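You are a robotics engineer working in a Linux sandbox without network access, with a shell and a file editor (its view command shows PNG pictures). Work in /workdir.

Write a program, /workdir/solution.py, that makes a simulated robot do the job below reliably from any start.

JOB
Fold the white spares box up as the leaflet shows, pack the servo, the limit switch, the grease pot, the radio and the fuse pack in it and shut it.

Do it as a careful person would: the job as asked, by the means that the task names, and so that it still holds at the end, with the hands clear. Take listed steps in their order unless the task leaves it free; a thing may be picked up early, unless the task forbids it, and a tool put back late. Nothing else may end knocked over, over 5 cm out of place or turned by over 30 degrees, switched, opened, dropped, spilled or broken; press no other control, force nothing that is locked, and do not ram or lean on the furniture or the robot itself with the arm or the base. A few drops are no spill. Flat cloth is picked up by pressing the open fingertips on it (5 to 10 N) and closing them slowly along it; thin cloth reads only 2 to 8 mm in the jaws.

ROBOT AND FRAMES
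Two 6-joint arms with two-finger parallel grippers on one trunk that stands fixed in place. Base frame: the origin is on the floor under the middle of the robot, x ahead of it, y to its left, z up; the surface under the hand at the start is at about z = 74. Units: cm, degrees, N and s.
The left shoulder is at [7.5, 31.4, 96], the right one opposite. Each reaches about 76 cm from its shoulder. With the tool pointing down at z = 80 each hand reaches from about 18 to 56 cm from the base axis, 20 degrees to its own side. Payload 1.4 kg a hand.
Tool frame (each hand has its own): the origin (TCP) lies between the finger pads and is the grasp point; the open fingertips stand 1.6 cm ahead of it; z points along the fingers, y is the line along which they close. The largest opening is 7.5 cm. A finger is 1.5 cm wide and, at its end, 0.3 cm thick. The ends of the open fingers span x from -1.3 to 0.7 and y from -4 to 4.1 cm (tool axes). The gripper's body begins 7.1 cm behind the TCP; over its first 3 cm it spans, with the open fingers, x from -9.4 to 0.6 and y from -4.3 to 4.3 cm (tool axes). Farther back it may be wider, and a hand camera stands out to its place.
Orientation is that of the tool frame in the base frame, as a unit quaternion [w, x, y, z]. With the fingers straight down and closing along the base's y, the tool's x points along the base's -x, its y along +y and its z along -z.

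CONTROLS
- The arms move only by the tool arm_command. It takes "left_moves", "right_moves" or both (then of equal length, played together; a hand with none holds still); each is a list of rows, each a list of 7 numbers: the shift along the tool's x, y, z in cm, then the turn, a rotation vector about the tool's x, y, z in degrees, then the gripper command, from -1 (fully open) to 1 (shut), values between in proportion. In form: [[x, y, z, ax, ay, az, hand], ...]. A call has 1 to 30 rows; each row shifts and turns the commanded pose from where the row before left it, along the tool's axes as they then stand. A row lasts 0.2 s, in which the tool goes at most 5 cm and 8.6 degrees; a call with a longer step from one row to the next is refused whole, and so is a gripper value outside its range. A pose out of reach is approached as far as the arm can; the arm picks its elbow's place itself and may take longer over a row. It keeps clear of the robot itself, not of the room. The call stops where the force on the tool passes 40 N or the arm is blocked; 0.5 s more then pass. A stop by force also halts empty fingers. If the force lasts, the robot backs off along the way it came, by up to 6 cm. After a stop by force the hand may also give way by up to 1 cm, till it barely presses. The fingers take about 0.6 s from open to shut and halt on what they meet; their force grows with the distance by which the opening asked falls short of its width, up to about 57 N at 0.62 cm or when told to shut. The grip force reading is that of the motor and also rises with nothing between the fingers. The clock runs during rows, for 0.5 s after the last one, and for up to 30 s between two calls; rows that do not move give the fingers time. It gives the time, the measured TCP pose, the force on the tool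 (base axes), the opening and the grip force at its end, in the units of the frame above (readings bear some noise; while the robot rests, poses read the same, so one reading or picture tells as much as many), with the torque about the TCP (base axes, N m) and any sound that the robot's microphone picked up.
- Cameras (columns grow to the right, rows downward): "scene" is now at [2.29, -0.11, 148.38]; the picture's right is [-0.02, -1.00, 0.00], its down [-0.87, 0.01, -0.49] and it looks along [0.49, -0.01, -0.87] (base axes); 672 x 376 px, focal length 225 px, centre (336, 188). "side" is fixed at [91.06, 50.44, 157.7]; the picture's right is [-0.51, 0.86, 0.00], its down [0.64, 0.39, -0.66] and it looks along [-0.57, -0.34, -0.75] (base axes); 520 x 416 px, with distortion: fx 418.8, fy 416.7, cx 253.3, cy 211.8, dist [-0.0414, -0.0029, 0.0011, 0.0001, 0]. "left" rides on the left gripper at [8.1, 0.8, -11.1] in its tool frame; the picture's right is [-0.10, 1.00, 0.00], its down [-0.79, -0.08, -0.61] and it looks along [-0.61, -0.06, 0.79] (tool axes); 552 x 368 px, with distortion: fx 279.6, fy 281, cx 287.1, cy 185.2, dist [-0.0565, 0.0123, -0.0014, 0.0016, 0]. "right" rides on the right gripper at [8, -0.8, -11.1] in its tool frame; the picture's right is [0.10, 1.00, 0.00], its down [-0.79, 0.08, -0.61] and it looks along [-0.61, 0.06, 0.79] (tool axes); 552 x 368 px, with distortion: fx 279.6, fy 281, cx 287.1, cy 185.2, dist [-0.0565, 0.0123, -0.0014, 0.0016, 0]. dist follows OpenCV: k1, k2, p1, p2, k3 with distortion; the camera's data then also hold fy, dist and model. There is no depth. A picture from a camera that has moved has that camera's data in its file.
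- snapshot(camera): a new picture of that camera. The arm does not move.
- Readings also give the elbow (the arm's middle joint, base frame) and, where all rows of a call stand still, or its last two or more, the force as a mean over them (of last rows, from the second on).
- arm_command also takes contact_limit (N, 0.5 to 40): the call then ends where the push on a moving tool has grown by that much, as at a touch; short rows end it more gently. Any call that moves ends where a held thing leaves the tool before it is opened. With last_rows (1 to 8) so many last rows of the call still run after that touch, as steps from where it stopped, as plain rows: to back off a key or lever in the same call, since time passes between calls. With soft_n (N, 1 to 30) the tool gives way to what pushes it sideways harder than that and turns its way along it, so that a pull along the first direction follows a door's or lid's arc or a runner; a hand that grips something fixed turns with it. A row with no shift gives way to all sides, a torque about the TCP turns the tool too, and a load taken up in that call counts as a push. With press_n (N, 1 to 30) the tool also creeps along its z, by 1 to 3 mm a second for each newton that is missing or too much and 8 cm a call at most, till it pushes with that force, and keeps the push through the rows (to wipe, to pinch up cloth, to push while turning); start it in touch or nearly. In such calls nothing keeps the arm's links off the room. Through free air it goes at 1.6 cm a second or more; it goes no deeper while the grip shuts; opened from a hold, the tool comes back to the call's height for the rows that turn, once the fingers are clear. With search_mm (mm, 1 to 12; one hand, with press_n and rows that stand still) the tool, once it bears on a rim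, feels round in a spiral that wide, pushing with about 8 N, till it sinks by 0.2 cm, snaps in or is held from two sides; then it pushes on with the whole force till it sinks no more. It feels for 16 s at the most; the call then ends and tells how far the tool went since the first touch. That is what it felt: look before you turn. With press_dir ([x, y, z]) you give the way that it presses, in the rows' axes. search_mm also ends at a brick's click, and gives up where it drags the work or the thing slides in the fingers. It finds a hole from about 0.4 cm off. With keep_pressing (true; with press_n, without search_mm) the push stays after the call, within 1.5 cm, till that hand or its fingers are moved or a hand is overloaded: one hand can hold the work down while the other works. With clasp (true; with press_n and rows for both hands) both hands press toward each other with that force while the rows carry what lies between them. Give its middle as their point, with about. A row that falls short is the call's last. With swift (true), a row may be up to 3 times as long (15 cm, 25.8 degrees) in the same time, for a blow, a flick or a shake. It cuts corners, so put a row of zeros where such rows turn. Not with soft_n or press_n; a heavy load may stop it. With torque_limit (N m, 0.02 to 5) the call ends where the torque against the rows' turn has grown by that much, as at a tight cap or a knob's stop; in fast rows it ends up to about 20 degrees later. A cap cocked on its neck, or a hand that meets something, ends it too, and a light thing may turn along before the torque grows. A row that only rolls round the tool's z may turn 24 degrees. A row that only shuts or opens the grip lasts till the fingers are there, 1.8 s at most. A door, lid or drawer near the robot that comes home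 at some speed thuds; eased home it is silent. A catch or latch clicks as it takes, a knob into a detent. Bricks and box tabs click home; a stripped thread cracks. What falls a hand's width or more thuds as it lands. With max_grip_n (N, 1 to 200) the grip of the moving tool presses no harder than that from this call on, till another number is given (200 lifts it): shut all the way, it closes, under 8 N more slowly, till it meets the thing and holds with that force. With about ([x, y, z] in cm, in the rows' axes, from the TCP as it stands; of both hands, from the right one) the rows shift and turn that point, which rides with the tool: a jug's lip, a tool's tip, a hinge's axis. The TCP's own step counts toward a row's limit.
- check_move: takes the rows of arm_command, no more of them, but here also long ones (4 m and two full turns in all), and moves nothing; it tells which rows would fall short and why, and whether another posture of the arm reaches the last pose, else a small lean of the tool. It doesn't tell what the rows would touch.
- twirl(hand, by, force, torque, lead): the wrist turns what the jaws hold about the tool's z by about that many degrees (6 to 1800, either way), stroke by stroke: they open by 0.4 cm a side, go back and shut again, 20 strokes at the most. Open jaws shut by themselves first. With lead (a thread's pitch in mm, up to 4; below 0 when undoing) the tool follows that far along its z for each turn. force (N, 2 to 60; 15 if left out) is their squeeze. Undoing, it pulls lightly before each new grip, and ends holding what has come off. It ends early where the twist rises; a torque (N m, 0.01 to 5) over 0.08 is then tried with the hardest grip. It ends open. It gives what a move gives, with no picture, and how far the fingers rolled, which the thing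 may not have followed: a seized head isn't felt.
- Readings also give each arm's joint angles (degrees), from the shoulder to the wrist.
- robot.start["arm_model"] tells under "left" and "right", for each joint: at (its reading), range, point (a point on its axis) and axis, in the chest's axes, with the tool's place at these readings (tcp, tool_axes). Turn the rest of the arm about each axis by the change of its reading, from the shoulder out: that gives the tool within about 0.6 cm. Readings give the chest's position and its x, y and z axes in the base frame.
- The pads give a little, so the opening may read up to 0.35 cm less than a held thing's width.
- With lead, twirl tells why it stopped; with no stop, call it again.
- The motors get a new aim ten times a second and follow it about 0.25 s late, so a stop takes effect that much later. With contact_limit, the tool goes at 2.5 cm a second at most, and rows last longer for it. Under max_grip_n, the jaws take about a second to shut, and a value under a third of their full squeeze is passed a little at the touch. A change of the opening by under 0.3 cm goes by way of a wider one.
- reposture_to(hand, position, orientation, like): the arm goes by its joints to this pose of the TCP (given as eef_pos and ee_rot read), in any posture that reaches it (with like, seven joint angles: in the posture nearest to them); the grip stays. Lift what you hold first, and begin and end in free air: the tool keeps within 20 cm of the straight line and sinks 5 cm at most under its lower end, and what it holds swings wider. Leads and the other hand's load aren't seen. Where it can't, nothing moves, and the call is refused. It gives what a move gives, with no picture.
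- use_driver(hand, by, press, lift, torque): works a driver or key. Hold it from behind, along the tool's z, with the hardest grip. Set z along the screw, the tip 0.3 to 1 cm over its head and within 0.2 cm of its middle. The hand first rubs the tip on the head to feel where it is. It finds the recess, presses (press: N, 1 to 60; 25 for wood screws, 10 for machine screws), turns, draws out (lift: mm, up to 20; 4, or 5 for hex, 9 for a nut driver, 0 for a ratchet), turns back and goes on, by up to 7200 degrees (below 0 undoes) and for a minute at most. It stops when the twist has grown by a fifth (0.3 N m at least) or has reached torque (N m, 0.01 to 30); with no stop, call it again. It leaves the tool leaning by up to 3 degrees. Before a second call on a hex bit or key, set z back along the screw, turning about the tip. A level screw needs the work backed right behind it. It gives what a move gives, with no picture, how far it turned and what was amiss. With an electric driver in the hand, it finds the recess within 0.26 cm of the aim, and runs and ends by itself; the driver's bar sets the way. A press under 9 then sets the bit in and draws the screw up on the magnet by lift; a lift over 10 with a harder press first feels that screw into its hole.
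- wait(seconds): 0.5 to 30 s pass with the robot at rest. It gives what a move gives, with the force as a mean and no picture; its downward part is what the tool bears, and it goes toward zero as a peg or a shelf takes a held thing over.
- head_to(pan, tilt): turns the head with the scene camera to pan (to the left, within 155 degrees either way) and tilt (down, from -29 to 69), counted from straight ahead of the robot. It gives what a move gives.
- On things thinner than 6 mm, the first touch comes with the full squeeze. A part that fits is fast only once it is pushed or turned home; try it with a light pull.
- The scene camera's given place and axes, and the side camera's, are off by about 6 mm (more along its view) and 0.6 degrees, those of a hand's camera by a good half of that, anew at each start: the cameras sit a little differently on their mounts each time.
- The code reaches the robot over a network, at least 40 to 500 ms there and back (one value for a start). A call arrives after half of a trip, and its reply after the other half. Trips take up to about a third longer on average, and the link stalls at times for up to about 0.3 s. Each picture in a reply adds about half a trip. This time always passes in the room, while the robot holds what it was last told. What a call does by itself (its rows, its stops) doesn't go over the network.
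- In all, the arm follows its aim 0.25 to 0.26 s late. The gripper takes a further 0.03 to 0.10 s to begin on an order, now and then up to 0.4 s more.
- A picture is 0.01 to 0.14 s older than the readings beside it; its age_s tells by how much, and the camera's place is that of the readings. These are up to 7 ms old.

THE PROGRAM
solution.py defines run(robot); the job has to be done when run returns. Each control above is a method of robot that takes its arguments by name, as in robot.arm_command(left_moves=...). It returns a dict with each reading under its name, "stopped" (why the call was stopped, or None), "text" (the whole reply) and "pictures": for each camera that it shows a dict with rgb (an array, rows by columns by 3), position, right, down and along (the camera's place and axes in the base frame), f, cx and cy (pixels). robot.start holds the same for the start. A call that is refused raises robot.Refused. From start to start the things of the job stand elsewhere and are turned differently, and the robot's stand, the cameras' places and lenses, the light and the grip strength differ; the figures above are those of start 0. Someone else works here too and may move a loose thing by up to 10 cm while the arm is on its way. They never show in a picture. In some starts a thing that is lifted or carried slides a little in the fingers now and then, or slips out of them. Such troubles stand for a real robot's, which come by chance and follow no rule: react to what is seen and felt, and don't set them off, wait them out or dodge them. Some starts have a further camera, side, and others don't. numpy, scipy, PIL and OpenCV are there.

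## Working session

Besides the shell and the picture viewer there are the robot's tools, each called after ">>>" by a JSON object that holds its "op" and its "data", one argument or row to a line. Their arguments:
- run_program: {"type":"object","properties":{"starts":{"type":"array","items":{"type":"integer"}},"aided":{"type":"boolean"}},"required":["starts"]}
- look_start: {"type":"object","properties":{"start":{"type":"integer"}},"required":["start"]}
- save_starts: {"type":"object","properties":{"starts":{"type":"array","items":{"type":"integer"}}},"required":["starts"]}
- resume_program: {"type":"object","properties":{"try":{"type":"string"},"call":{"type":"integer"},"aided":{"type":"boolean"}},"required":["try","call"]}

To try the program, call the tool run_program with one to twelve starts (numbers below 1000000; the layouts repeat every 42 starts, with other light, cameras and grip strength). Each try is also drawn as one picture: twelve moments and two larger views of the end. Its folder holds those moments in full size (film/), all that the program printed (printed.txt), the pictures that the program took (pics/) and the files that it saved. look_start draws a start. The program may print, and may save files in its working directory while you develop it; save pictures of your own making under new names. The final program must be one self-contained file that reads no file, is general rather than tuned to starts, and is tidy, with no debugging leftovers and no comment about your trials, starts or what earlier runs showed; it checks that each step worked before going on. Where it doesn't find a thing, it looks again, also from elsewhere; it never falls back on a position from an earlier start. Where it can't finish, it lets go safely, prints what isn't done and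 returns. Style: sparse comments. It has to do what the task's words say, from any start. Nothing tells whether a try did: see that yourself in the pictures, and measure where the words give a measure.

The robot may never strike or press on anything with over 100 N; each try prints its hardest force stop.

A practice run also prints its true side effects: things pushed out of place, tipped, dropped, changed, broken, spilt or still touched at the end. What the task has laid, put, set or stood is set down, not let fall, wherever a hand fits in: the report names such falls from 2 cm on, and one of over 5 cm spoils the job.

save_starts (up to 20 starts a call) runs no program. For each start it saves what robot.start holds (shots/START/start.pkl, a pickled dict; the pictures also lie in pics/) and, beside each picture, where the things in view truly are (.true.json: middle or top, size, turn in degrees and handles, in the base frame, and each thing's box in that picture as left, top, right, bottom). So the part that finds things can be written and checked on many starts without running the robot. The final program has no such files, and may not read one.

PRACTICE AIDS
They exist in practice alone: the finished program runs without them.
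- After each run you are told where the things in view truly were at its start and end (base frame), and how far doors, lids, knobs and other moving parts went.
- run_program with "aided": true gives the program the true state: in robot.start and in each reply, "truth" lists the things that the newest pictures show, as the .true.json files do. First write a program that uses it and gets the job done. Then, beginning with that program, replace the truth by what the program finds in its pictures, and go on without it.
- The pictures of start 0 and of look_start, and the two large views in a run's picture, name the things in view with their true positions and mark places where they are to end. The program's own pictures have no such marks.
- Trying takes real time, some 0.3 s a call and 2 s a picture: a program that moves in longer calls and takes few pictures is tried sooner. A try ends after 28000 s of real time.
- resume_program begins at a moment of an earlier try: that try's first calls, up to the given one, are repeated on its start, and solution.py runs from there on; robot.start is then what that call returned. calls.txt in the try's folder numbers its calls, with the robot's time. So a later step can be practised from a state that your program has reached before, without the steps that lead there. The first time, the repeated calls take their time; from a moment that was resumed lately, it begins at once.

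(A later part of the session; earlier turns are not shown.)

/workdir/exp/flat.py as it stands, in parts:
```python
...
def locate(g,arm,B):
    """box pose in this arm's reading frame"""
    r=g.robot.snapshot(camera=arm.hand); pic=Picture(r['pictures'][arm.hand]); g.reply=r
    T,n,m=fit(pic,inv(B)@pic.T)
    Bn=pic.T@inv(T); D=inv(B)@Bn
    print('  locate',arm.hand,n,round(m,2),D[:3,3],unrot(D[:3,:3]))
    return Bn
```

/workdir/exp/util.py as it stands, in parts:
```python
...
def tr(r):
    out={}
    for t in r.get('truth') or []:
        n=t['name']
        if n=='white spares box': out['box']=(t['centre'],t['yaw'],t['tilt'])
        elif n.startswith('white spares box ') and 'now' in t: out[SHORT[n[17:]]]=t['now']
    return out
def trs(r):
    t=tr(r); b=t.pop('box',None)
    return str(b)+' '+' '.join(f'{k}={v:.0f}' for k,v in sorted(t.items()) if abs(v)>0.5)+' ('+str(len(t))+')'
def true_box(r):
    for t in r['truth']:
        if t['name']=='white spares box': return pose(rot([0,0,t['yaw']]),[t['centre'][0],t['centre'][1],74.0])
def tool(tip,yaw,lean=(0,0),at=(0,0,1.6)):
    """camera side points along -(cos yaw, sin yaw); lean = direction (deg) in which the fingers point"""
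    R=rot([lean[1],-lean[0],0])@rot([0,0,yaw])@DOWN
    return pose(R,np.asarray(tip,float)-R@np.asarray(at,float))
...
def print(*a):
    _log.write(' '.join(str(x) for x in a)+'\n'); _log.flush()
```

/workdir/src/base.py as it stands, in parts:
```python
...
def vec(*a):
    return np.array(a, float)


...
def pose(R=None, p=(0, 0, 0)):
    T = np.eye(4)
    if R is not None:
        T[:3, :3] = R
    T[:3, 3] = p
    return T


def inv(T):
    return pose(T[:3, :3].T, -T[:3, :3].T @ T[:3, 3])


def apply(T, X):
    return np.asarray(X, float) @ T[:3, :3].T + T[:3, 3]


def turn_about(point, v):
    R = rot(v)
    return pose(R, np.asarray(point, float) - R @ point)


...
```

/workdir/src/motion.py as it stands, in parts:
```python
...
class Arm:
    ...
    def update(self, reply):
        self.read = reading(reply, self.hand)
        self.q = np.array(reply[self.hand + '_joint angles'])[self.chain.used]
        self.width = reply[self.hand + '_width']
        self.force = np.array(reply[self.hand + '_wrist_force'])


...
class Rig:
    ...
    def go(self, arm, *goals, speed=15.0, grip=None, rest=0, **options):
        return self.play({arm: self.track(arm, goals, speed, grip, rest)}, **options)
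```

View /workdir/v/a.png

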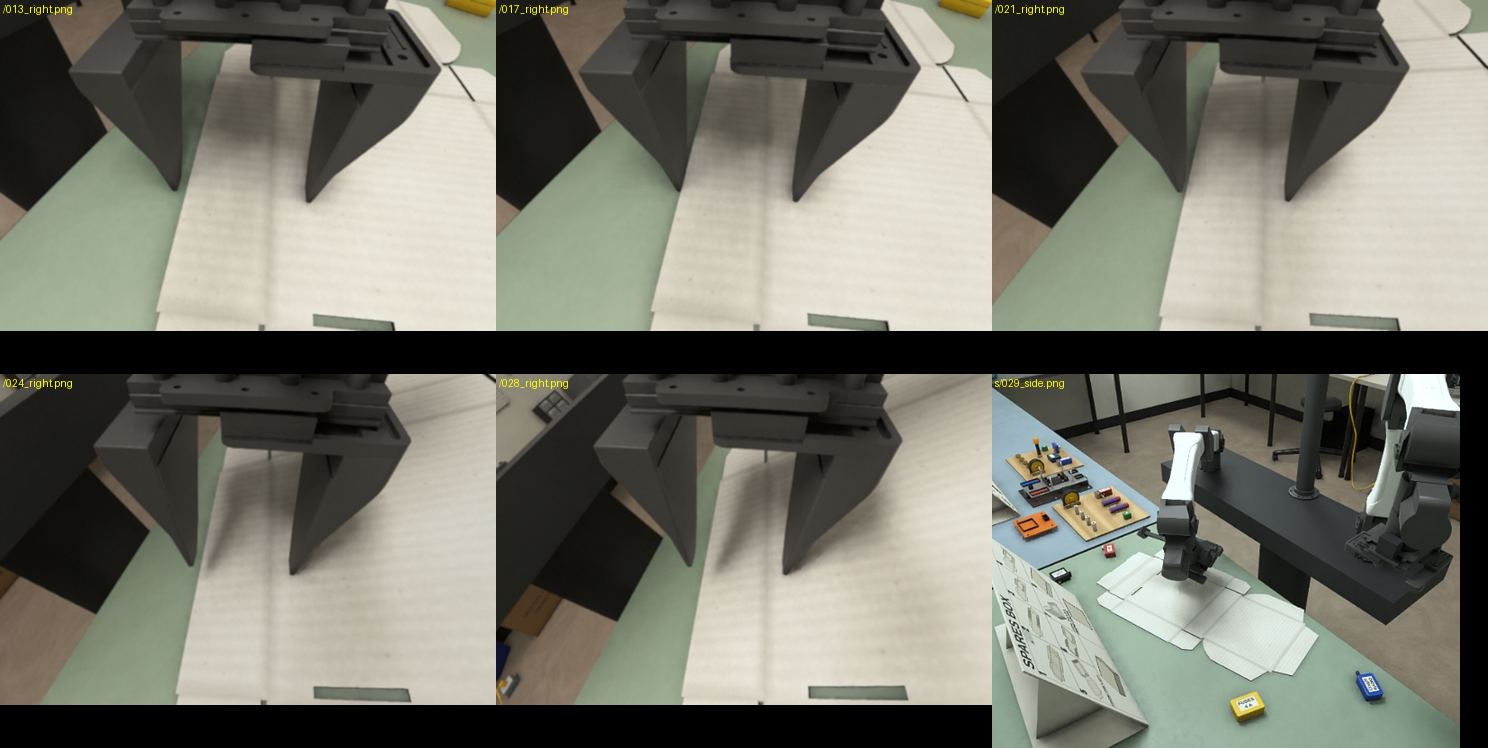

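```bash
cd /workdir; cat > exp/e3.py <<'E'
def run(robot):
    g=Rig(robot); L,R=g.arms['left'],g.arms['right']
    B=true_box(robot.start)
    def say(tag,a):
        M=inv(B)@a.read
        print(tag,'in',apply(M,[0,-a.width/2,1.6]),'out',apply(M,[0,a.width/2,1.6]),'F',(B[:3,:3].T@a.force).round(0),round(a.width,1),g.reply.get('right_gripper_force'),trs(g.reply))
    def snap(c): g.reply=robot.snapshot(camera=c)
    def shift(a,d,**k): g.go(a,pose(None,B[:3,:3]@vec(*d))@a.aim,**k)
    def touch(a,F):
        for i in range(20):
            if a.force[2]>F-1: break
            shift(a,(0,0,-np.clip((F-a.force[2])/20,0.1,0.4)),speed=2)
    def W(z): return B@tool([-10.4,-2,z],90,(2,0))
    for N,S in[(22,10),(28,16),(20,6)]:
        g.go(R,W(8),grip=-1); B=locate(g,R,B)
        g.go(R,W(2),speed=6); B=locate(g,R,B)
        g.go(R,W(0.8),speed=3);touch(R,N);say('down',R)
        g.go(R,R.aim,grip=1,rest=2,max_grip_n=S);say('close',R);snap('right')
        for k in range(7):
            p=apply(R.aim,[0,-R.width/2,1.6])
            g.go(R,turn_about(p,B[:3,:3]@vec(0,[3,4,6,6,6,6,6][k],0))@R.aim,speed=2);say(k,R)
            if k in(2,6): snap('right')
            if R.width<3: break
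        ok=tr(g.reply)['Ns']>20
        g.go(R,R.aim,grip=-1,rest=2);say('open',R)
        shift(R,(0,0,7),speed=5);say('up',R)
        if ok: break
    g.reply=robot.wait(seconds=10);say('w',R)
    if not ok: return
    BL=true_box(robot.start)
    g.go(L,BL@tool([0,6,12],-90,(0,-25)),grip=1)
    g.go(R,B@tool([-16,-4,9],90,(15,10)),grip=1,max_grip_n=200)
    g.go(L,BL@tool([0,6,2],-90,(0,-25)));touch(L,18)
    def W(u,z): return B@tool([u,-4,z],90,(15,10))
    g.go(R,W(-15,1.0),speed=6);snap('right')
    g.go(R,W(-12.5,1.0),speed=3);say('under',R)
    for u,z in[(-11.5,2),(-10,2.8),(-9,3.2),(-8,3.2),(-7,3.0),(-6,2.6),(-5.3,2)]:
        g.go(R,W(-12,2),W(u,z),speed=4);say('push',R)
        g.go(R,W(-10.5,3),W(-13.5,1.5),speed=5);say('back',R)
        g.reply=robot.wait(seconds=5);print(trs(g.reply))
    snap('side');snap('right')
    for k in range(3): g.reply=robot.wait(seconds=20);print(trs(g.reply))
E
./b src/base.py src/motion.py exp/util.py exp/flat.py exp/e3.py
```

```text
(no output)
```

>>> {"op": "run_program", "data": {
  "starts": [13],
  "aided": true
}}

```text
start 13: the program ran to its end; ended at 94 s after 64 calls; force stops 0; side effects: none; picture: runs/010_start13/film.png
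truly, at the start (base frame, cm): white spares box middle [41.7, 1.5, 74.1], turned 18.0 degrees; servo middle [62.0, -21.9, 75.0], turned 0.0 degrees; white spares box inside top [41.7, 1.7, 74.3], turned 18.0 degrees; limit switch middle [46.9, -24.4, 74.9], turned -113.0 degrees; grease pot middle [27.3, -25.6, 75.2], turned -82.0 degrees; radio middle [28.4, 48.6, 75.0], turned -118.0 degrees; fuse pack middle [50.3, 37.4, 75.1], turned 163.0 degrees; white spares box left front ear middle [34.8, -13.0, 74.1], turned to -0.0 degrees (shut 90.0, open 0.0); white spares box wall top middle [46.1, -12.2, 74.1], turned to -0.0 degrees (shut 90.0, open 0.0); white spares box inner wall middle [47.0, -14.8, 74.1], turned to 0.0 degrees (shut 90.0, open 0.0); white spares box front wall middle [45.3, -9.5, 74.1], turned to -0.0 degrees (shut 90.0, open 0.0); white spares box left side middle [31.2, -1.8, 74.1], turned to 0.0 degrees (shut 90.0, open 0.0); line sensor middle [34.0, -36.5, 75.8], turned -90.0 degrees; long spacer middle [45.0, -36.4, 76.3], turned -90.0 degrees; white spares box lid flap middle [31.6, 33.3, 74.1], turned to 0.0 degrees (shut 90.0, open 0.0); white spares box right front ear middle [55.9, -6.3, 74.1], turned to -0.0 degrees (shut 90.0, open 0.0)
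truly, at the end (base frame, cm): white spares box middle [40.2, 0.6, 74.1], turned 15.0 degrees; servo middle [62.0, -21.9, 75.0], turned 0.0 degrees; white spares box inside top [40.1, 0.7, 74.3], turned 15.0 degrees; limit switch middle [46.9, -24.4, 74.9], turned -113.0 degrees; grease pot middle [27.3, -25.6, 75.2], turned -82.0 degrees; radio middle [28.4, 48.6, 75.0], turned -118.0 degrees; fuse pack middle [50.3, 37.4, 75.1], turned 163.0 degrees; white spares box left side middle [29.5, -2.4, 74.5], turned to 7.7 degrees (shut 90.0, open 0.0); white spares box left front ear middle [32.6, -13.7, 74.5], turned to 0.0 degrees (shut 90.0, open 0.0); white spares box front wall middle [43.2, -10.6, 74.2], turned to 0.0 degrees (shut 90.0, open 0.0); white spares box left back ear middle [26.4, 8.8, 74.5], turned to 0.1 degrees (shut 90.0, open 0.0); white spares box wall top middle [44.0, -13.3, 74.2], turned to -0.0 degrees (shut 90.0, open 0.0); white spares box back wall middle [37.1, 11.8, 74.2], turned to 0.0 degrees (shut 90.0, open 0.0); white spares box inner wall middle [44.7, -16.0, 74.2], turned to -0.0 degrees (shut 90.0, open 0.0); white spares box right side middle [50.9, 3.5, 74.2], turned to 0.1 degrees (shut 90.0, open 0.0); white spares box right front ear middle [54.0, -7.8, 74.2], turned to 0.1 degrees (shut 90.0, open 0.0)
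truly, parts that move: white spares box left front ear turns from 90 (shut) to 0 (open) degrees: -0 at the start, -0 to -0 on the way, 0 at the end; white spares box wall top turns from 90 (shut) to 0 (open) degrees: -0 at the start, -0 to -0 on the way, -0 at the end; white spares box inner wall turns from 90 (shut) to 0 (open) degrees: 0 at the start, 0 to 0 on the way, -0 at the end; white spares box front wall turns from 90 (shut) to 0 (open) degrees: -0 at the start, -0 to -0 on the way, 0 at the end; white spares box left side turns from 90 (shut) to 0 (open) degrees: 0 at the start, 0 to 26.6 on the way, 7.7 at the end; white spares box lid flap turns from 90 (shut) to 0 (open) degrees: 0 at the start, 0 to 0 on the way, 0 at the end; white spares box right front ear turns from 90 (shut) to 0 (open) degrees: -0 at the start, -0 to 0.1 on the way, 0.1 at the end; white spares box left back ear turns from 90 (shut) to 0 (open) degrees: 0 at the start, 0 to 0.1 on the way, 0.1 at the end
```

```bash
cd /workdir; ./show [-6:]
```

```text
/workdir/runs/010_start13
  locate right 141 0.42 [0.81 0.74 0.71] [ 0.35 -2.2  -0.84]
  locate right 101 0.33 [-0.32  0.1   0.06] [-0.02  0.15  0.13]
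down in [-6.82 -2.2   0.02] out [-14.25  -2.2   -0.21] F [-7.  1. 23.] 7.4 0.0 ([41.8, 1.5, 74.1], 18.0, 0)  (9)
close in [-6.94 -2.22  0.01] out [-13.92  -2.22  -0.22] F [-3.  3. 22.] 7.0 8.1 ([41.7, 1.5, 74.1], 18.0, 0)  (9)
0 in [-6.9  -2.25  0.01] out [-13.87  -2.24   0.07] F [-7.  2. 19.] 7.0 7.5 ([41.7, 1.5, 74.1], 18.0, 0) Ns=3 (9)
1 in [-6.9  -2.26 -0.01] out [-13.8   -2.25   0.53] F [-7.  1. 18.] 6.9 6.4 ([41.7, 1.5, 74.1], 18.0, 0) Ns=9 (9)
2 in [-7.31 -2.23  0.02] out [-12.42  -2.19   0.88] F [ 4.  4. 13.] 5.2 0.0 ([41.5, 1.4, 74.1], 17.0, 0)  (9)
3 in [-7.97 -2.18  0.02] out [-10.87  -2.17   0.77] F [-3. -2.  9.] 3.0 0.1 ([41.1, 1.3, 74.1], 17.0, 0)  (9)
4 in [-9.85 -2.12  0.23] out [-9.9  -2.12  0.25] F [ 0.  1. -0.] 0.1 0.0 ([40.2, 0.9, 74.1], 16.0, 0)  (9)
open in [-9.29 -2.35 -0.02] out [-15.84  -2.11   3.54] F [-2.  2. 11.] 7.5 0.0 ([40.3, 0.8, 74.1], 16.0, 0)  (9)
up in [-6.74 -1.9   5.22] out [-13.65  -1.85   8.15] F [ 1.  0. -3.] 7.5 0.0 ([40.8, 1.0, 74.2], 16.0, 0)  (9)
  locate right 163 0.47 [-0.66 -0.35  0.1 ] [ 0.12 -0.33 -1.64]
  locate right 90 0.35 [-0.39  0.11 -0.06] [-0.17  0.18  0.38]
down in [-6.8  -2.23  0.01] out [-14.29  -2.22  -0.21] F [-3.  2. 27.] 7.5 0.0 ([40.8, 1.0, 74.1], 16.0, 0)  (9)
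close in [-7.1  -2.27 -0.01] out [-14.11  -2.25  -0.22] F [-4.  2. 29.] 7.0 13.8 ([40.6, 0.9, 74.1], 16.0, 0)  (9)
0 in [-7.05 -2.3  -0.01] out [-14.01  -2.28   0.05] F [-8.  4. 25.] 7.0 12.5 ([40.6, 0.9, 74.1], 16.0, 0) Ns=3 (9)
1 in [-7.03 -2.32 -0.06] out [-13.94  -2.31   0.52] F [-7.  2. 21.] 6.9 14.3 ([40.7, 0.9, 74.1], 16.0, 0) Ns=9 (9)
2 in [-7.08 -2.35 -0.06] out [-13.8   -2.34   1.21] F [-5.  1. 18.] 6.8 13.3 ([40.7, 0.9, 74.1], 16.0, 0) Ns=18 (9)
3 in [-7.41 -2.43 -0.07] out [-13.56  -2.36   1.84] F [-3.  1. 18.] 6.4 9.2 ([40.7, 0.9, 74.1], 16.0, 0) Ns=27 (9)
4 in [-8.21 -2.41  0.05] out [-12.    -2.34   1.62] F [-4. -2.  9.] 4.1 0.2 ([40.4, 0.8, 74.1], 16.0, 0) Ns=7 (9)
5 in [-9.15 -2.17  0.2 ] out [-10.61  -2.15   1.  ] F [-6. -4.  3.] 1.7 0.1 ([40.1, 0.7, 74.1], 15.0, 0) Ns=7 (9)
open in [-8.83 -2.41 -0.03] out [-15.01  -2.17   4.09] F [-1.  3.  9.] 7.4 0.2 ([40.1, 0.7, 74.1], 15.0, 0) Ns=7 (9)
up in [-6.98 -1.99  5.13] out [-13.52  -1.95   8.74] F [ 8.  4. -2.] 7.5 0.0 ([40.5, 0.8, 74.1], 16.0, 0) Ns=7 (9)
  locate right 144 0.43 [ 0.09 -0.22  0.22] [ 0.23 -0.33 -1.11]
  locate right 99 0.54 [-0.4  -0.25 -0.07] [-0.01  0.88  0.21]
down in [-6.76 -2.21 -0.18] out [-14.18  -2.22  -0.41] F [-6.  0. 23.] 7.4 0.1 ([40.5, 0.8, 74.1], 16.0, 0) Ns=7 (9)
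close in [-6.87 -2.22 -0.16] out [-13.87  -2.21  -0.43] F [-6.  2. 20.] 7.0 5.5 ([40.5, 0.8, 74.1], 16.0, 0) Ns=7 (9)
0 in [-6.86 -2.28 -0.2 ] out [-13.81  -2.26  -0.16] F [-7.  3. 21.] 7.0 4.6 ([40.5, 0.8, 74.1], 16.0, 0) Ns=10 (9)
1 in [-6.83 -2.28 -0.2 ] out [-13.74  -2.28   0.28] F [-5.  2. 19.] 6.9 2.8 ([40.5, 0.8, 74.1], 16.0, 0) Ns=16 (9)
2 in [-6.86 -2.32 -0.24] out [-13.58  -2.28   0.99] F [-3.  4. 17.] 6.8 2.2 ([40.5, 0.8, 74.1], 16.0, 0) Ns=24 (9)
3 in [-7.32 -2.29 -0.19] out [-12.64  -2.26   1.35] F [-4. -2. 11.] 5.5 0.0 ([40.3, 0.7, 74.1], 16.0, 0) Ns=8 (9)
4 in [-7.91 -2.25 -0.16] out [-11.3   -2.21   1.17] F [-4. -3.  6.] 3.6 0.1 ([39.9, 0.5, 74.1], 15.0, 0) Ns=8 (9)
5 in [-9.12 -2.07 -0.02] out [-10.46  -2.06   0.7 ] F [ 2.  2. -0.] 1.5 0.0 ([39.7, 0.5, 74.1], 15.0, 0) Ns=8 (9)
open in [-8.83 -2.32 -0.23] out [-15.01  -2.08   3.91] F [2. 4. 8.] 7.4 0.1 ([39.8, 0.5, 74.1], 15.0, 0) Ns=8 (9)
up in [-6.84 -1.84  5.08] out [-13.43  -1.82   8.69] F [ 9.  5. -2.] 7.5 0.1 ([40.2, 0.6, 74.1], 15.0, 0) Ns=8 (9)
w in [-6.84 -1.84  5.08] out [-13.43  -1.82   8.69] F [ 9.  5. -2.] 7.5 0.0 ([40.2, 0.6, 74.1], 15.0, 0) Ns=8 (9)
```

View /workdir/v/a.png

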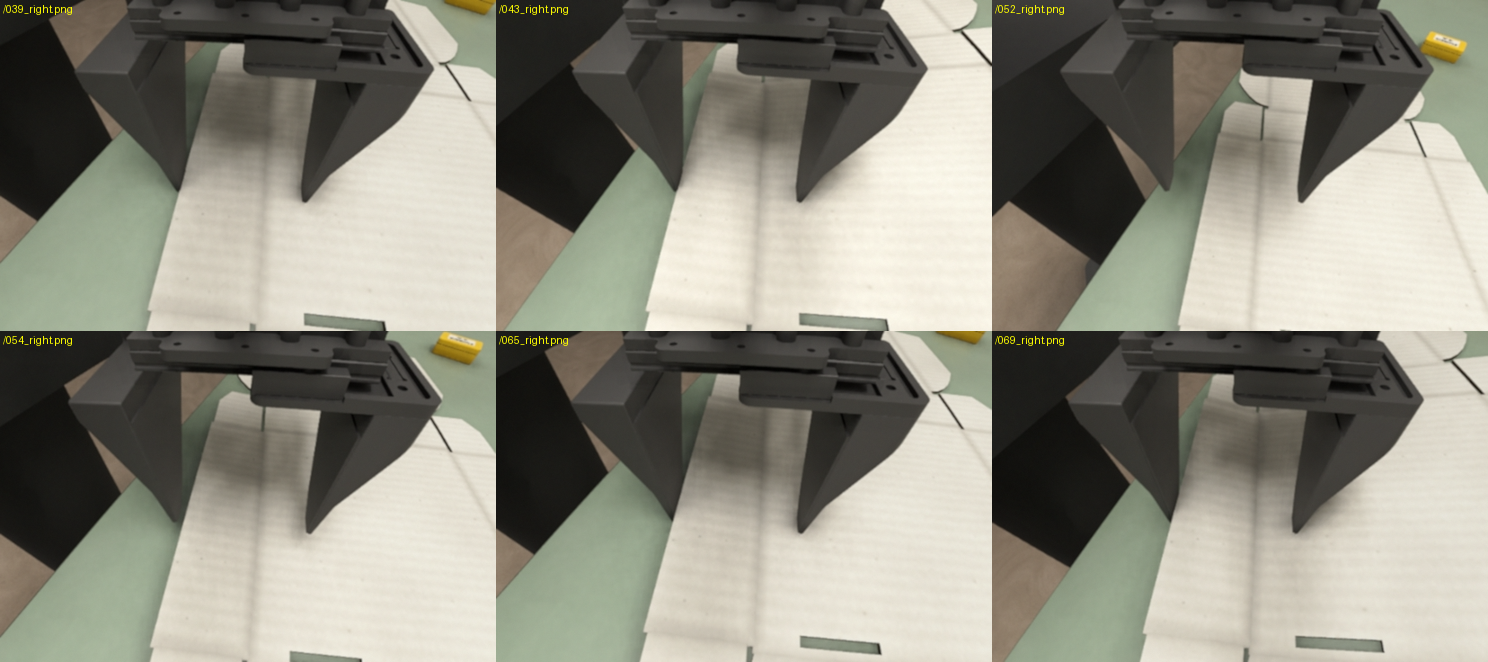

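```bash
cd /workdir; python3 - <<'E'
s=open('exp/e3.py').read()
s=s.replace("[(22,10),(28,16),(20,6)]","[(28,20),(28,16),(28,24)]")
a=s.index("        for k in range(7):");b=s.index("        ok=tr")
s=s[:a]+"""        p=apply(R.aim,[0,-R.width/2,1.6])
        g.go(R,*[pose(None,(0,0,-0.1*k))@turn_about(p,B[:3,:3]@vec(0,5*k,0))@R.aim for k in range(1,7)],speed=5.1);say('roll',R);snap('right')
"""+s[b:]
s=s.replace("g.go(R,R.aim,grip=1,rest=2,max_grip_n=S)","g.go(R,R.aim,grip=1,max_grip_n=S)")
open('exp/e3.py','w').write(s)
E
./b src/base.py src/motion.py exp/util.py exp/flat.py exp/e3.py
```

```text
(no output)
```

>>> {"op": "run_program", "data": {
  "starts": [13],
  "aided": true
}}

```text
start 13: the program ran to its end; ended at 76 s after 54 calls; force stops 1, the hardest at 40 N; side effects: none; picture: runs/011_start13/film.png
truly, at the start (base frame, cm): white spares box middle [41.7, 1.5, 74.1], turned 18.0 degrees; servo middle [62.0, -21.9, 75.0], turned 0.0 degrees; white spares box inside top [41.7, 1.7, 74.3], turned 18.0 degrees; limit switch middle [46.9, -24.4, 74.9], turned -113.0 degrees; grease pot middle [27.3, -25.6, 75.2], turned -82.0 degrees; radio middle [28.4, 48.6, 75.0], turned -118.0 degrees; fuse pack middle [50.3, 37.4, 75.1], turned 163.0 degrees; white spares box left front ear middle [34.8, -13.0, 74.1], turned to -0.0 degrees (shut 90.0, open 0.0); white spares box wall top middle [46.1, -12.2, 74.1], turned to -0.0 degrees (shut 90.0, open 0.0); white spares box inner wall middle [47.0, -14.8, 74.1], turned to 0.0 degrees (shut 90.0, open 0.0); white spares box front wall middle [45.3, -9.5, 74.1], turned to -0.0 degrees (shut 90.0, open 0.0); white spares box left side middle [31.2, -1.8, 74.1], turned to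 0.0 degrees (shut 90.0, open 0.0); line sensor middle [34.0, -36.5, 75.8], turned -90.0 degrees; long spacer middle [45.0, -36.4, 76.3], turned -90.0 degrees; white spares box lid flap middle [31.6, 33.3, 74.1], turned to 0.0 degrees (shut 90.0, open 0.0); white spares box right front ear middle [55.9, -6.3, 74.1], turned to -0.0 degrees (shut 90.0, open 0.0)
truly, at the end (base frame, cm): white spares box middle [41.8, 1.1, 74.1], turned 16.0 degrees; servo middle [62.0, -21.9, 75.0], turned 0.0 degrees; white spares box inside top [41.8, 1.3, 74.3], turned 16.0 degrees; limit switch middle [46.9, -24.4, 74.9], turned -113.0 degrees; grease pot middle [27.3, -25.6, 75.2], turned -82.0 degrees; radio middle [28.4, 48.6, 75.0], turned -118.0 degrees; fuse pack middle [50.3, 37.4, 75.1], turned 163.0 degrees; white spares box left side middle [31.2, -1.9, 74.7], turned to 12.0 degrees (shut 90.0, open 0.0); white spares box left front ear middle [34.4, -13.2, 74.7], turned to 0.0 degrees (shut 90.0, open 0.0); white spares box front wall middle [45.0, -10.1, 74.2], turned to 0.1 degrees (shut 90.0, open 0.0); white spares box left back ear middle [28.1, 9.3, 74.7], turned to 0.1 degrees (shut 90.0, open 0.0); white spares box wall top middle [45.8, -12.8, 74.2], turned to -0.0 degrees (shut 90.0, open 0.0); white spares box back wall middle [38.7, 12.3, 74.2], turned to 0.0 degrees (shut 90.0, open 0.0); white spares box inner wall middle [46.5, -15.4, 74.2], turned to -0.0 degrees (shut 90.0, open 0.0); white spares box right side middle [52.5, 4.1, 74.2], turned to 0.2 degrees (shut 90.0, open 0.0); white spares box right front ear middle [55.7, -7.2, 74.2], turned to 0.2 degrees (shut 90.0, open 0.0)
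truly, parts that move: white spares box left front ear turns from 90 (shut) to 0 (open) degrees: -0 at the start, -0 to -0 on the way, 0 at the end; white spares box wall top turns from 90 (shut) to 0 (open) degrees: -0 at the start, -0 to -0 on the way, -0 at the end; white spares box inner wall turns from 90 (shut) to 0 (open) degrees: 0 at the start, 0 to 0 on the way, -0 at the end; white spares box front wall turns from 90 (shut) to 0 (open) degrees: -0 at the start, -0 to 0.2 on the way, 0.1 at the end; white spares box left side turns from 90 (shut) to 0 (open) degrees: 0 at the start, 0 to 12 on the way, 12 at the end; white spares box lid flap turns from 90 (shut) to 0 (open) degrees: 0 at the start, 0 to 0 on the way, 0 at the end; white spares box right front ear turns from 90 (shut) to 0 (open) degrees: -0 at the start, -0 to 0.2 on the way, 0.2 at the end; white spares box left back ear turns from 90 (shut) to 0 (open) degrees: 0 at the start, 0 to 0.1 on the way, 0.1 at the end
```

```bash
cd /workdir; ./show [-6:]
```

```text
/workdir/runs/011_start13
  locate right 145 0.42 [0.8  0.81 0.69] [ 0.38 -2.18 -0.75]
  locate right 102 0.39 [-0.28  0.05  0.11] [-0.04  0.08  0.06]
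down in [-6.89 -2.28 -0.05] out [-14.34  -2.31  -0.25] F [-5.  3. 29.] 7.5 0.1 ([41.8, 1.5, 74.1], 18.0, 0)  (9)
close in [-7.24 -2.37 -0.1 ] out [-14.06  -2.37  -0.3 ] F [-3.  4. 27.] 6.8 16.2 ([41.6, 1.5, 74.1], 18.0, 0)  (9)
roll in [-7.7  -2.46 -0.14] out [-11.36  -2.38   1.71] F [ 1.  0. 14.] 4.1 0.1 ([41.6, 1.2, 74.1], 16.0, 0)  (9)
open in [-7.61 -2.63  0.  ] out [-14.05  -2.41   3.75] F [-7. -1.  6.] 7.5 0.0 ([41.2, 1.0, 74.1], 16.0, 0)  (9)
   !! right hand out of reach, approached as far as the arm can: row 7 (row 7: joint 4 at its end (1 is at the shoulder); short by 0.7 cm and 0.0 degrees)
up in [-6.9  -2.03  3.98] out [-13.53  -1.99   7.44] F [10.  5. -3.] 7.5 0.0 ([41.3, 1.0, 74.2], 16.0, 0)  (9)
  locate right 165 0.44 [-0.28 -0.5   0.1 ] [ 0.2  -0.27 -1.88]
  locate right 106 0.37 [-0.22 -0.05 -0.12] [ 0.14  0.28 -0.06]
down in [-6.84 -2.22 -0.08] out [-14.27  -2.27  -0.3 ] F [-6.  3. 29.] 7.4 0.0 ([41.3, 1.0, 74.1], 16.0, 0)  (9)
   !! stopped in row 1 (right hand): the force on the tool passed its limit at 40 N (the readings are from after the stop); the commanded pose is now the measured one
close in [-6.78 -2.1   0.23] out [-13.98  -2.15  -0.01] F [0. 2. 7.] 7.2 1.8 ([41.2, 1.0, 74.1], 16.0, 0)  (9)
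roll in [-7.67 -2.31  0.12] out [-11.66  -2.32   2.12] F [-7. -2.  5.] 4.5 0.0 ([41.7, 1.1, 74.1], 16.0, 0) Ns=1 (9)
open in [-8.1  -2.54  0.09] out [-14.48  -2.45   3.93] F [0. 2. 6.] 7.5 0.0 ([41.6, 1.0, 74.1], 16.0, 0) Ns=1 (9)
   !! right hand out of reach, approached as far as the arm can: row 7 (row 7: joint 4 at its end (1 is at the shoulder); short by 1.1 cm and 0.0 degrees)
up in [-6.88 -2.1   4.81] out [-13.49  -2.13   8.34] F [ 9.  6. -2.] 7.5 0.1 ([41.7, 1.1, 74.2], 16.0, 0) Ns=1 (9)
  locate right 144 0.42 [0.68 0.01 0.1 ] [-0.09 -0.4  -0.16]
  locate right 90 0.4 [-0.26 -0.27 -0.11] [0.54 0.62 0.04]
down in [-6.84 -2.45 -0.05] out [-14.32  -2.46  -0.3 ] F [-3.  2. 27.] 7.5 0.0 ([41.7, 1.1, 74.1], 16.0, 0) Ns=1 (9)
close in [-7.31 -2.52 -0.06] out [-14.06  -2.51  -0.3 ] F [-5.  3. 28.] 6.8 22.7 ([41.6, 1.0, 74.1], 16.0, 0) Ns=1 (9)
roll in [-8.18 -2.69 -0.18] out [-12.54  -2.56   2.15] F [ 1.  2. 14.] 4.9 0.0 ([41.9, 1.1, 74.1], 16.0, 0) Ns=12 (9)
open in [-8.44 -2.85  0.06] out [-14.82  -2.58   3.95] F [7. 6. 4.] 7.5 0.1 ([41.7, 1.0, 74.1], 16.0, 0) Ns=12 (9)
up in [-6.92 -2.02  4.55] out [-13.56  -1.99   8.08] F [ 1.  1. -2.] 7.5 0.1 ([41.8, 1.1, 74.1], 16.0, 0) Ns=12 (9)
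w in [-6.92 -2.02  4.55] out [-13.56  -1.99   8.08] F [ 1.  1. -2.] 7.5 0.1 ([41.8, 1.1, 74.1], 16.0, 0) Ns=12 (9)
```

View /workdir/v/a.png

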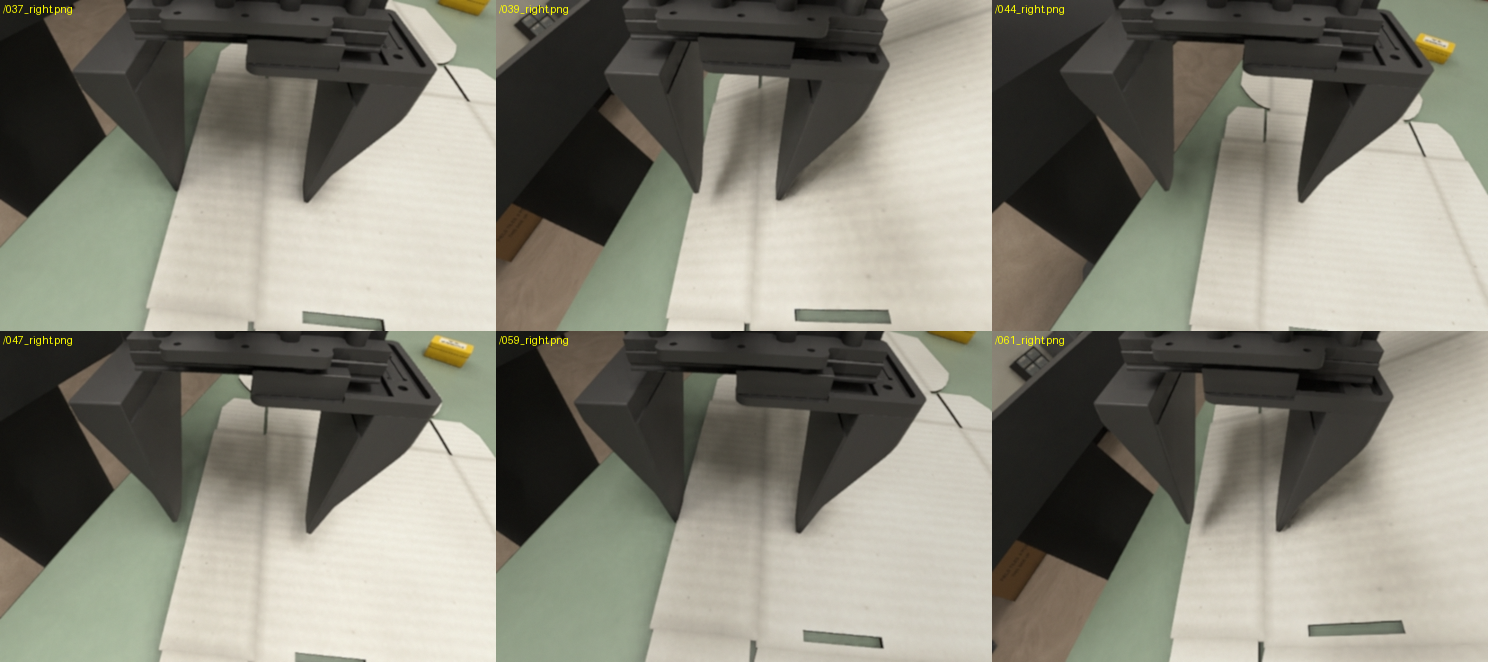

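```bash
cd /workdir; cat > exp/e4.py <<'E'
def run(robot):
    g=Rig(robot); L,R=g.arms['left'],g.arms['right']
    B=true_box(robot.start)
    def st(): return f"{tr(g.reply)['Ns']:.1f}/{g.reply['right_gripper_force']:.0f}/{g.reply['right_width']:.2f}/{g.reply['right_wrist_force'][2]:.0f}"
    def shift(a,d,**k): g.go(a,pose(None,B[:3,:3]@vec(*d))@a.aim,**k)
    def touch(a,F):
        for i in range(20):
            if a.force[2]>F-1: break
            shift(a,(0,0,-np.clip((F-a.force[2])/25,0.1,0.4)),speed=2)
    for N,S,lean,lv in[(24,10,2,0),(24,16,2,0),(24,6,2,0),(24,12,0,0),(24,12,4,0),(24,12,2,10),(24,12,2,-10),(24,12,2,25),(15,8,2,0),(28,22,2,0)]:
        def W(z): return B@tool([-10.5,-2,z],90,(lean,lv))
        g.go(R,W(5),grip=-1); B=locate(g,R,B)
        g.go(R,W(1.5),speed=6); B=locate(g,R,B)
        g.go(R,W(0.5),speed=3);touch(R,N);o=[st()]
        g.go(R,R.aim,grip=1,max_grip_n=S);o.append(st())
        A=R.aim;p=apply(R.aim,[0,-R.width/2,1.6])
        g.go(R,*[pose(None,(0,0,-0.05*k))@turn_about(p,B[:3,:3]@vec(0,1.5*k,0))@A for k in range(1,7)],speed=5.1);o.append(st())
        for k in range(7):
            g.reply=robot.wait(seconds=0.5 if k<3 else 2);o.append(st())
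            if g.reply['right_width']<5.5: break
        print((N,S,lean,lv),' '.join(o))
        R.update(g.reply)
        g.go(R,pose(None,(0,0,1.5))@R.aim,grip=-1,speed=5)
E
sed -i "s/^    print('  locate'/    if m>0.7: print('  locate'/" exp/flat.py
./b src/base.py src/motion.py exp/util.py exp/flat.py exp/e4.py
```

```text
(no output)
```

>>> {"op": "run_program", "data": {
  "starts": [13],
  "aided": true
}}

```text
start 13: the program ran to its end; ended at 267 s after 180 calls; force stops 1, the hardest at 40 N; side effects: spares is still touched; picture: runs/012_start13/film.png
truly, at the start (base frame, cm): white spares box middle [41.7, 1.5, 74.1], turned 18.0 degrees; servo middle [62.0, -21.9, 75.0], turned 0.0 degrees; white spares box inside top [41.7, 1.7, 74.3], turned 18.0 degrees; limit switch middle [46.9, -24.4, 74.9], turned -113.0 degrees; grease pot middle [27.3, -25.6, 75.2], turned -82.0 degrees; radio middle [28.4, 48.6, 75.0], turned -118.0 degrees; fuse pack middle [50.3, 37.4, 75.1], turned 163.0 degrees; white spares box left front ear middle [34.8, -13.0, 74.1], turned to -0.0 degrees (shut 90.0, open 0.0); white spares box wall top middle [46.1, -12.2, 74.1], turned to -0.0 degrees (shut 90.0, open 0.0); white spares box inner wall middle [47.0, -14.8, 74.1], turned to 0.0 degrees (shut 90.0, open 0.0); white spares box front wall middle [45.3, -9.5, 74.1], turned to -0.0 degrees (shut 90.0, open 0.0); white spares box left side middle [31.2, -1.8, 74.1], turned to 0.0 degrees (shut 90.0, open 0.0); line sensor middle [34.0, -36.5, 75.8], turned -90.0 degrees; long spacer middle [45.0, -36.4, 76.3], turned -90.0 degrees; white spares box lid flap middle [31.6, 33.3, 74.1], turned to 0.0 degrees (shut 90.0, open 0.0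); white spares box right front ear middle [55.9, -6.3, 74.1], turned to -0.0 degrees (shut 90.0, open 0.0)
truly, at the end (base frame, cm): white spares box middle [41.5, 0.4, 74.1], turned 15.0 degrees; servo middle [62.0, -21.9, 75.0], turned 0.0 degrees; white spares box inside top [41.5, 0.6, 74.3], turned 15.0 degrees; limit switch middle [46.9, -24.4, 74.9], turned -113.0 degrees; grease pot middle [27.3, -25.6, 75.2], turned -82.0 degrees; radio middle [28.4, 48.6, 75.0], turned -118.0 degrees; fuse pack middle [50.3, 37.4, 75.1], turned 163.0 degrees; white spares box left side middle [30.8, -2.4, 74.2], turned to 0.1 degrees (shut 90.0, open 0.0); white spares box left front ear middle [33.7, -13.7, 74.2], turned to 0.1 degrees (shut 90.0, open 0.0); white spares box left back ear middle [27.9, 8.8, 74.2], turned to 0.5 degrees (shut 90.0, open 0.0); white spares box front wall middle [44.4, -10.8, 74.2], turned to 0.0 degrees (shut 90.0, open 0.0); white spares box wall top middle [45.1, -13.5, 74.2], turned to -0.0 degrees (shut 90.0, open 0.0); white spares box back wall middle [38.6, 11.7, 74.2], turned to 0.1 degrees (shut 90.0, open 0.0); white spares box inner wall middle [45.8, -16.2, 74.2], turned to -0.0 degrees (shut 90.0, open 0.0); white spares box right side middle [52.3, 3.2, 74.2], turned to 0.2 degrees (shut 90.0, open 0.0); white spares box right front ear middle [55.2, -8.2, 74.2], turned to 0.1 degrees (shut 90.0, open 0.0)
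truly, parts that move: white spares box left front ear turns from 90 (shut) to 0 (open) degrees: -0 at the start, -0 to 0.1 on the way, 0.1 at the end; white spares box wall top turns from 90 (shut) to 0 (open) degrees: -0 at the start, -0 to -0 on the way, -0 at the end; white spares box inner wall turns from 90 (shut) to 0 (open) degrees: 0 at the start, 0 to 0 on the way, -0 at the end; white spares box front wall turns from 90 (shut) to 0 (open) degrees: -0 at the start, -0 to 0.1 on the way, 0 at the end; white spares box left side turns from 90 (shut) to 0 (open) degrees: 0 at the start, 0 to 12.9 on the way, 0.1 at the end; white spares box lid flap turns from 90 (shut) to 0 (open) degrees: 0 at the start, 0 to 0 on the way, 0 at the end; white spares box right front ear turns from 90 (shut) to 0 (open) degrees: -0 at the start, -0 to 0.1 on the way, 0.1 at the end; white spares box left back ear turns from 90 (shut) to 0 (open) degrees: 0 at the start, 0 to 0.5 on the way, 0.5 at the end
```

```bash
cd /workdir; ./show [:0]
```

```text
/workdir/runs/012_start13
(24, 10, 2, 0) 0.0/0/7.42/24 0.1/7/6.87/24 11.6/10/6.72/21 11.6/10/6.72/22 11.6/10/6.72/22 11.5/10/6.72/21 11.5/10/6.72/21 11.5/10/6.72/21 11.5/10/6.72/22 11.5/10/6.72/22
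(24, 16, 2, 0) 0.0/0/7.46/25 0.1/15/6.93/26 12.9/15/6.87/23 12.9/15/6.87/23 12.9/15/6.86/24 12.9/15/6.86/23 12.9/14/6.85/24 12.9/14/6.85/24 12.9/14/6.84/25 12.8/13/6.84/24
(24, 6, 2, 0) 0.0/0/7.45/25 0.0/6/7.26/24 1.1/0/4.73/19 1.1/0/3.18/17
(24, 12, 0, 0) 1.0/0/7.45/24 0.8/14/6.84/20 0.8/0/3.60/20 0.8/0/1.87/16
(24, 12, 4, 0) 0.8/0/7.42/24 0.6/8/5.89/23 10.4/14/5.83/20 10.5/13/5.82/20 10.5/13/5.82/20 10.5/12/5.82/20 10.5/13/5.76/20 10.5/12/5.76/20 10.5/12/5.79/20 10.5/12/5.79/21
(24, 12, 2, 10) 0.1/0/7.51/24 0.0/8/6.95/26 12.0/12/6.85/22 12.0/13/6.85/23 12.0/13/6.85/23 12.0/13/6.85/23 12.0/13/6.85/23 12.0/13/6.85/24 12.0/12/6.85/22 12.0/13/6.85/24
(24, 12, 2, -10) 0.0/0/7.41/24 0.0/10/6.91/24 10.2/12/6.79/21 10.6/12/6.79/20 10.6/12/6.79/21 10.6/12/6.79/21 10.7/11/6.78/21 10.7/11/6.78/21 10.7/11/6.78/21 10.7/11/6.78/21
   !! stopped in row 1 (right hand): the force on the tool passed its limit at 40 N (the readings are from after the stop); the commanded pose is now the measured one
(24, 12, 2, 25) 0.0/0/7.45/26 0.5/8/6.97/6 1.4/0/4.86/5 1.3/1/3.04/3
(15, 8, 2, 0) 1.3/0/7.44/16 1.2/7/7.00/17 12.7/4/6.93/15 12.7/4/6.93/14 12.7/4/6.93/15 12.7/4/6.93/14 12.7/4/6.93/15 12.7/4/6.93/14 12.7/10/6.89/16 12.7/9/6.88/15
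(28, 22, 2, 0) 0.1/0/7.43/29 0.1/19/6.74/27 12.1/19/6.64/27 12.1/19/6.64/27 12.1/18/6.64/26 12.1/18/6.64/27 12.1/18/6.63/27 12.2/20/6.61/27 12.2/20/6.60/26 12.2/19/6.60/26
```

```bash
cd /workdir; cat > exp/e5.py <<'E'
def run(robot):
    g=Rig(robot); L,R=g.arms['left'],g.arms['right']
    B=true_box(robot.start)
    def st(): return f"{tr(g.reply)['Ns']:.1f}/{g.reply['right_gripper_force']:.0f}/{g.reply['right_width']:.2f}/{g.reply['right_wrist_force'][2]:.0f}"
    def say(tag,a):
        print(tag,'tip',apply(inv(B)@a.read,[0,0,1.6]),'aim',apply(inv(B)@a.aim,[0,0,1.6]),'F',(B[:3,:3].T@a.force).round(0),trs(g.reply),tr(g.reply)['Ns'])
    def snap(c): g.reply=robot.snapshot(camera=c)
    def shift(a,d,**k): g.go(a,pose(None,B[:3,:3]@vec(*d))@a.aim,**k)
    def touch(a,F):
        for i in range(20):
            if a.force[2]>F-1: break
            shift(a,(0,0,-np.clip((F-a.force[2])/25,0.1,0.4)),speed=2)
    for N,S,lean,lv in[(24,14,3,0),(24,14,3,0),(24,14,3,0)]:
        def W(z): return B@tool([-10.4,-2,z],90,(lean,lv))
        g.go(R,W(5),grip=-1); B=locate(g,R,B)
        g.go(R,W(2.5),speed=6); B=locate(g,R,B)
        g.go(R,W(0.5),speed=3);touch(R,N);o=[st()]
        g.go(R,R.aim,grip=1,max_grip_n=S,rest=2);o.append(st())
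        for j in range(8):
            A=R.aim;p=apply(R.aim,[0,-R.width/2,1.6]);dz=np.clip((25-R.force[2])/20,0,0.4)+0.1
            g.go(R,*[pose(None,(0,0,-dz*k/3))@turn_about(p,B[:3,:3]@vec(0,1.33*k,0))@A for k in range(1,4)],speed=5.1);o.append(st())
            if g.reply['right_gripper_force']<1: break
        g.go(R,pose(None,(0,0,0.5))@R.aim,grip=-1,speed=5,rest=2);o.append(st())
        g.go(R,W(5));o.append(st())
        print((N,S,lean,lv),' '.join(o))
        if tr(g.reply)['Ns']>14: break
    BL=true_box(g.reply)
    g.go(R,B@tool([-16,-4,7],90,(10,10)),grip=1,max_grip_n=200)
    g.go(L,BL@tool([0,6,12],-90,(0,-25)),grip=1)
    g.go(L,BL@tool([0,6,2],-90,(0,-25)));touch(L,18)
    def W(u,z): return B@tool([u,-4,z],90,(15,10))
    g.go(R,W(-15,0.7),speed=6);snap('right')
    g.go(R,W(-12.8,0.7),speed=3);say('under',R)
    for u,z in[(-11.5,2),(-10,2.8),(-9,3.2),(-8,3.2),(-7,3.0),(-6,2.6),(-5.3,2)]:
        g.go(R,W(-12,1.5),W(u,z),speed=4);say('push',R)
        g.go(R,W(-12.5,2),speed=5);say('back',R)
    snap('side');snap('right')
    for k in range(3): g.reply=robot.wait(seconds=20);print(tr(g.reply)['Ns'])
E
./b src/base.py src/motion.py exp/util.py exp/flat.py exp/e5.py
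```

```text
(no output)
```

>>> {"op": "run_program", "data": {
  "starts": [13],
  "aided": true
}}

```text
start 13: the program ran to its end; ended at 155 s after 68 calls; force stops 1, the hardest at 40 N; side effects: spares is still touched; picture: runs/013_start13/film.png
truly, at the start (base frame, cm): white spares box middle [41.7, 1.5, 74.1], turned 18.0 degrees; servo middle [62.0, -21.9, 75.0], turned 0.0 degrees; white spares box inside top [41.7, 1.7, 74.3], turned 18.0 degrees; limit switch middle [46.9, -24.4, 74.9], turned -113.0 degrees; grease pot middle [27.3, -25.6, 75.2], turned -82.0 degrees; radio middle [28.4, 48.6, 75.0], turned -118.0 degrees; fuse pack middle [50.3, 37.4, 75.1], turned 163.0 degrees; white spares box left front ear middle [34.8, -13.0, 74.1], turned to -0.0 degrees (shut 90.0, open 0.0); white spares box wall top middle [46.1, -12.2, 74.1], turned to -0.0 degrees (shut 90.0, open 0.0); white spares box inner wall middle [47.0, -14.8, 74.1], turned to 0.0 degrees (shut 90.0, open 0.0); white spares box front wall middle [45.3, -9.5, 74.1], turned to -0.0 degrees (shut 90.0, open 0.0); white spares box left side middle [31.2, -1.8, 74.1], turned to 0.0 degrees (shut 90.0, open 0.0); line sensor middle [34.0, -36.5, 75.8], turned -90.0 degrees; long spacer middle [45.0, -36.4, 76.3], turned -90.0 degrees; white spares box lid flap middle [31.6, 33.3, 74.1], turned to 0.0 degrees (shut 90.0, open 0.0); white spares box right front ear middle [55.9, -6.3, 74.1], turned to -0.0 degrees (shut 90.0, open 0.0)
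truly, at the end (base frame, cm): white spares box middle [45.0, 1.5, 74.1], turned 30.0 degrees; servo middle [62.0, -21.9, 75.0], turned 0.0 degrees; white spares box inside top [44.9, 1.6, 74.3], turned 30.0 degrees; limit switch middle [46.9, -24.4, 74.9], turned -113.0 degrees; grease pot middle [27.3, -25.6, 75.2], turned -82.0 degrees; radio middle [28.4, 48.6, 75.0], turned -118.0 degrees; fuse pack middle [50.3, 37.4, 75.1], turned 163.0 degrees; white spares box back wall middle [39.2, 11.6, 74.1], turned to 0.1 degrees (shut 90.0, open 0.0); white spares box left side middle [35.4, -4.0, 74.6], turned to 11.1 degrees (shut 90.0, open 0.0); white spares box left back ear middle [29.6, 6.0, 74.6], turned to 0.0 degrees (shut 90.0, open 0.0); white spares box right back ear middle [48.8, 17.0, 74.2], turned to 0.3 degrees (shut 90.0, open 0.0); white spares box left front ear middle [41.3, -14.2, 74.6], turned to -0.0 degrees (shut 90.0, open 0.0); white spares box right side middle [54.6, 7.0, 74.2], turned to 0.1 degrees (shut 90.0, open 0.0); white spares box lid middle [33.6, 21.2, 74.2], turned to -0.0 degrees (shut 90.0, open 0.0); white spares box left lid wing middle [24.7, 16.4, 74.2], turned to 0.0 degrees (shut 90.0, open 0.0); white spares box right lid wing middle [42.2, 26.5, 74.2], turned to -0.0 degrees (shut 90.0, open 0.0)
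truly, parts that move: white spares box left front ear turns from 90 (shut) to 0 (open) degrees: -0 at the start, -0 to -0 on the way, -0 at the end; white spares box wall top turns from 90 (shut) to 0 (open) degrees: -0 at the start, -0 to -0 on the way, -0 at the end; white spares box inner wall turns from 90 (shut) to 0 (open) degrees: 0 at the start, 0 to 0 on the way, -0 at the end; white spares box front wall turns from 90 (shut) to 0 (open) degrees: -0 at the start, -0 to 0.3 on the way, 0.1 at the end; white spares box left side turns from 90 (shut) to 0 (open) degrees: 0 at the start, 0 to 35.3 on the way, 11.1 at the end; white spares box lid flap turns from 90 (shut) to 0 (open) degrees: 0 at the start, 0 to 0 on the way, 0 at the end; white spares box right front ear turns from 90 (shut) to 0 (open) degrees: -0 at the start, -0 to 0.3 on the way, 0.3 at the end; white spares box left back ear turns from 90 (shut) to 0 (open) degrees: 0 at the start, 0 to 0 on the way, 0 at the end
```

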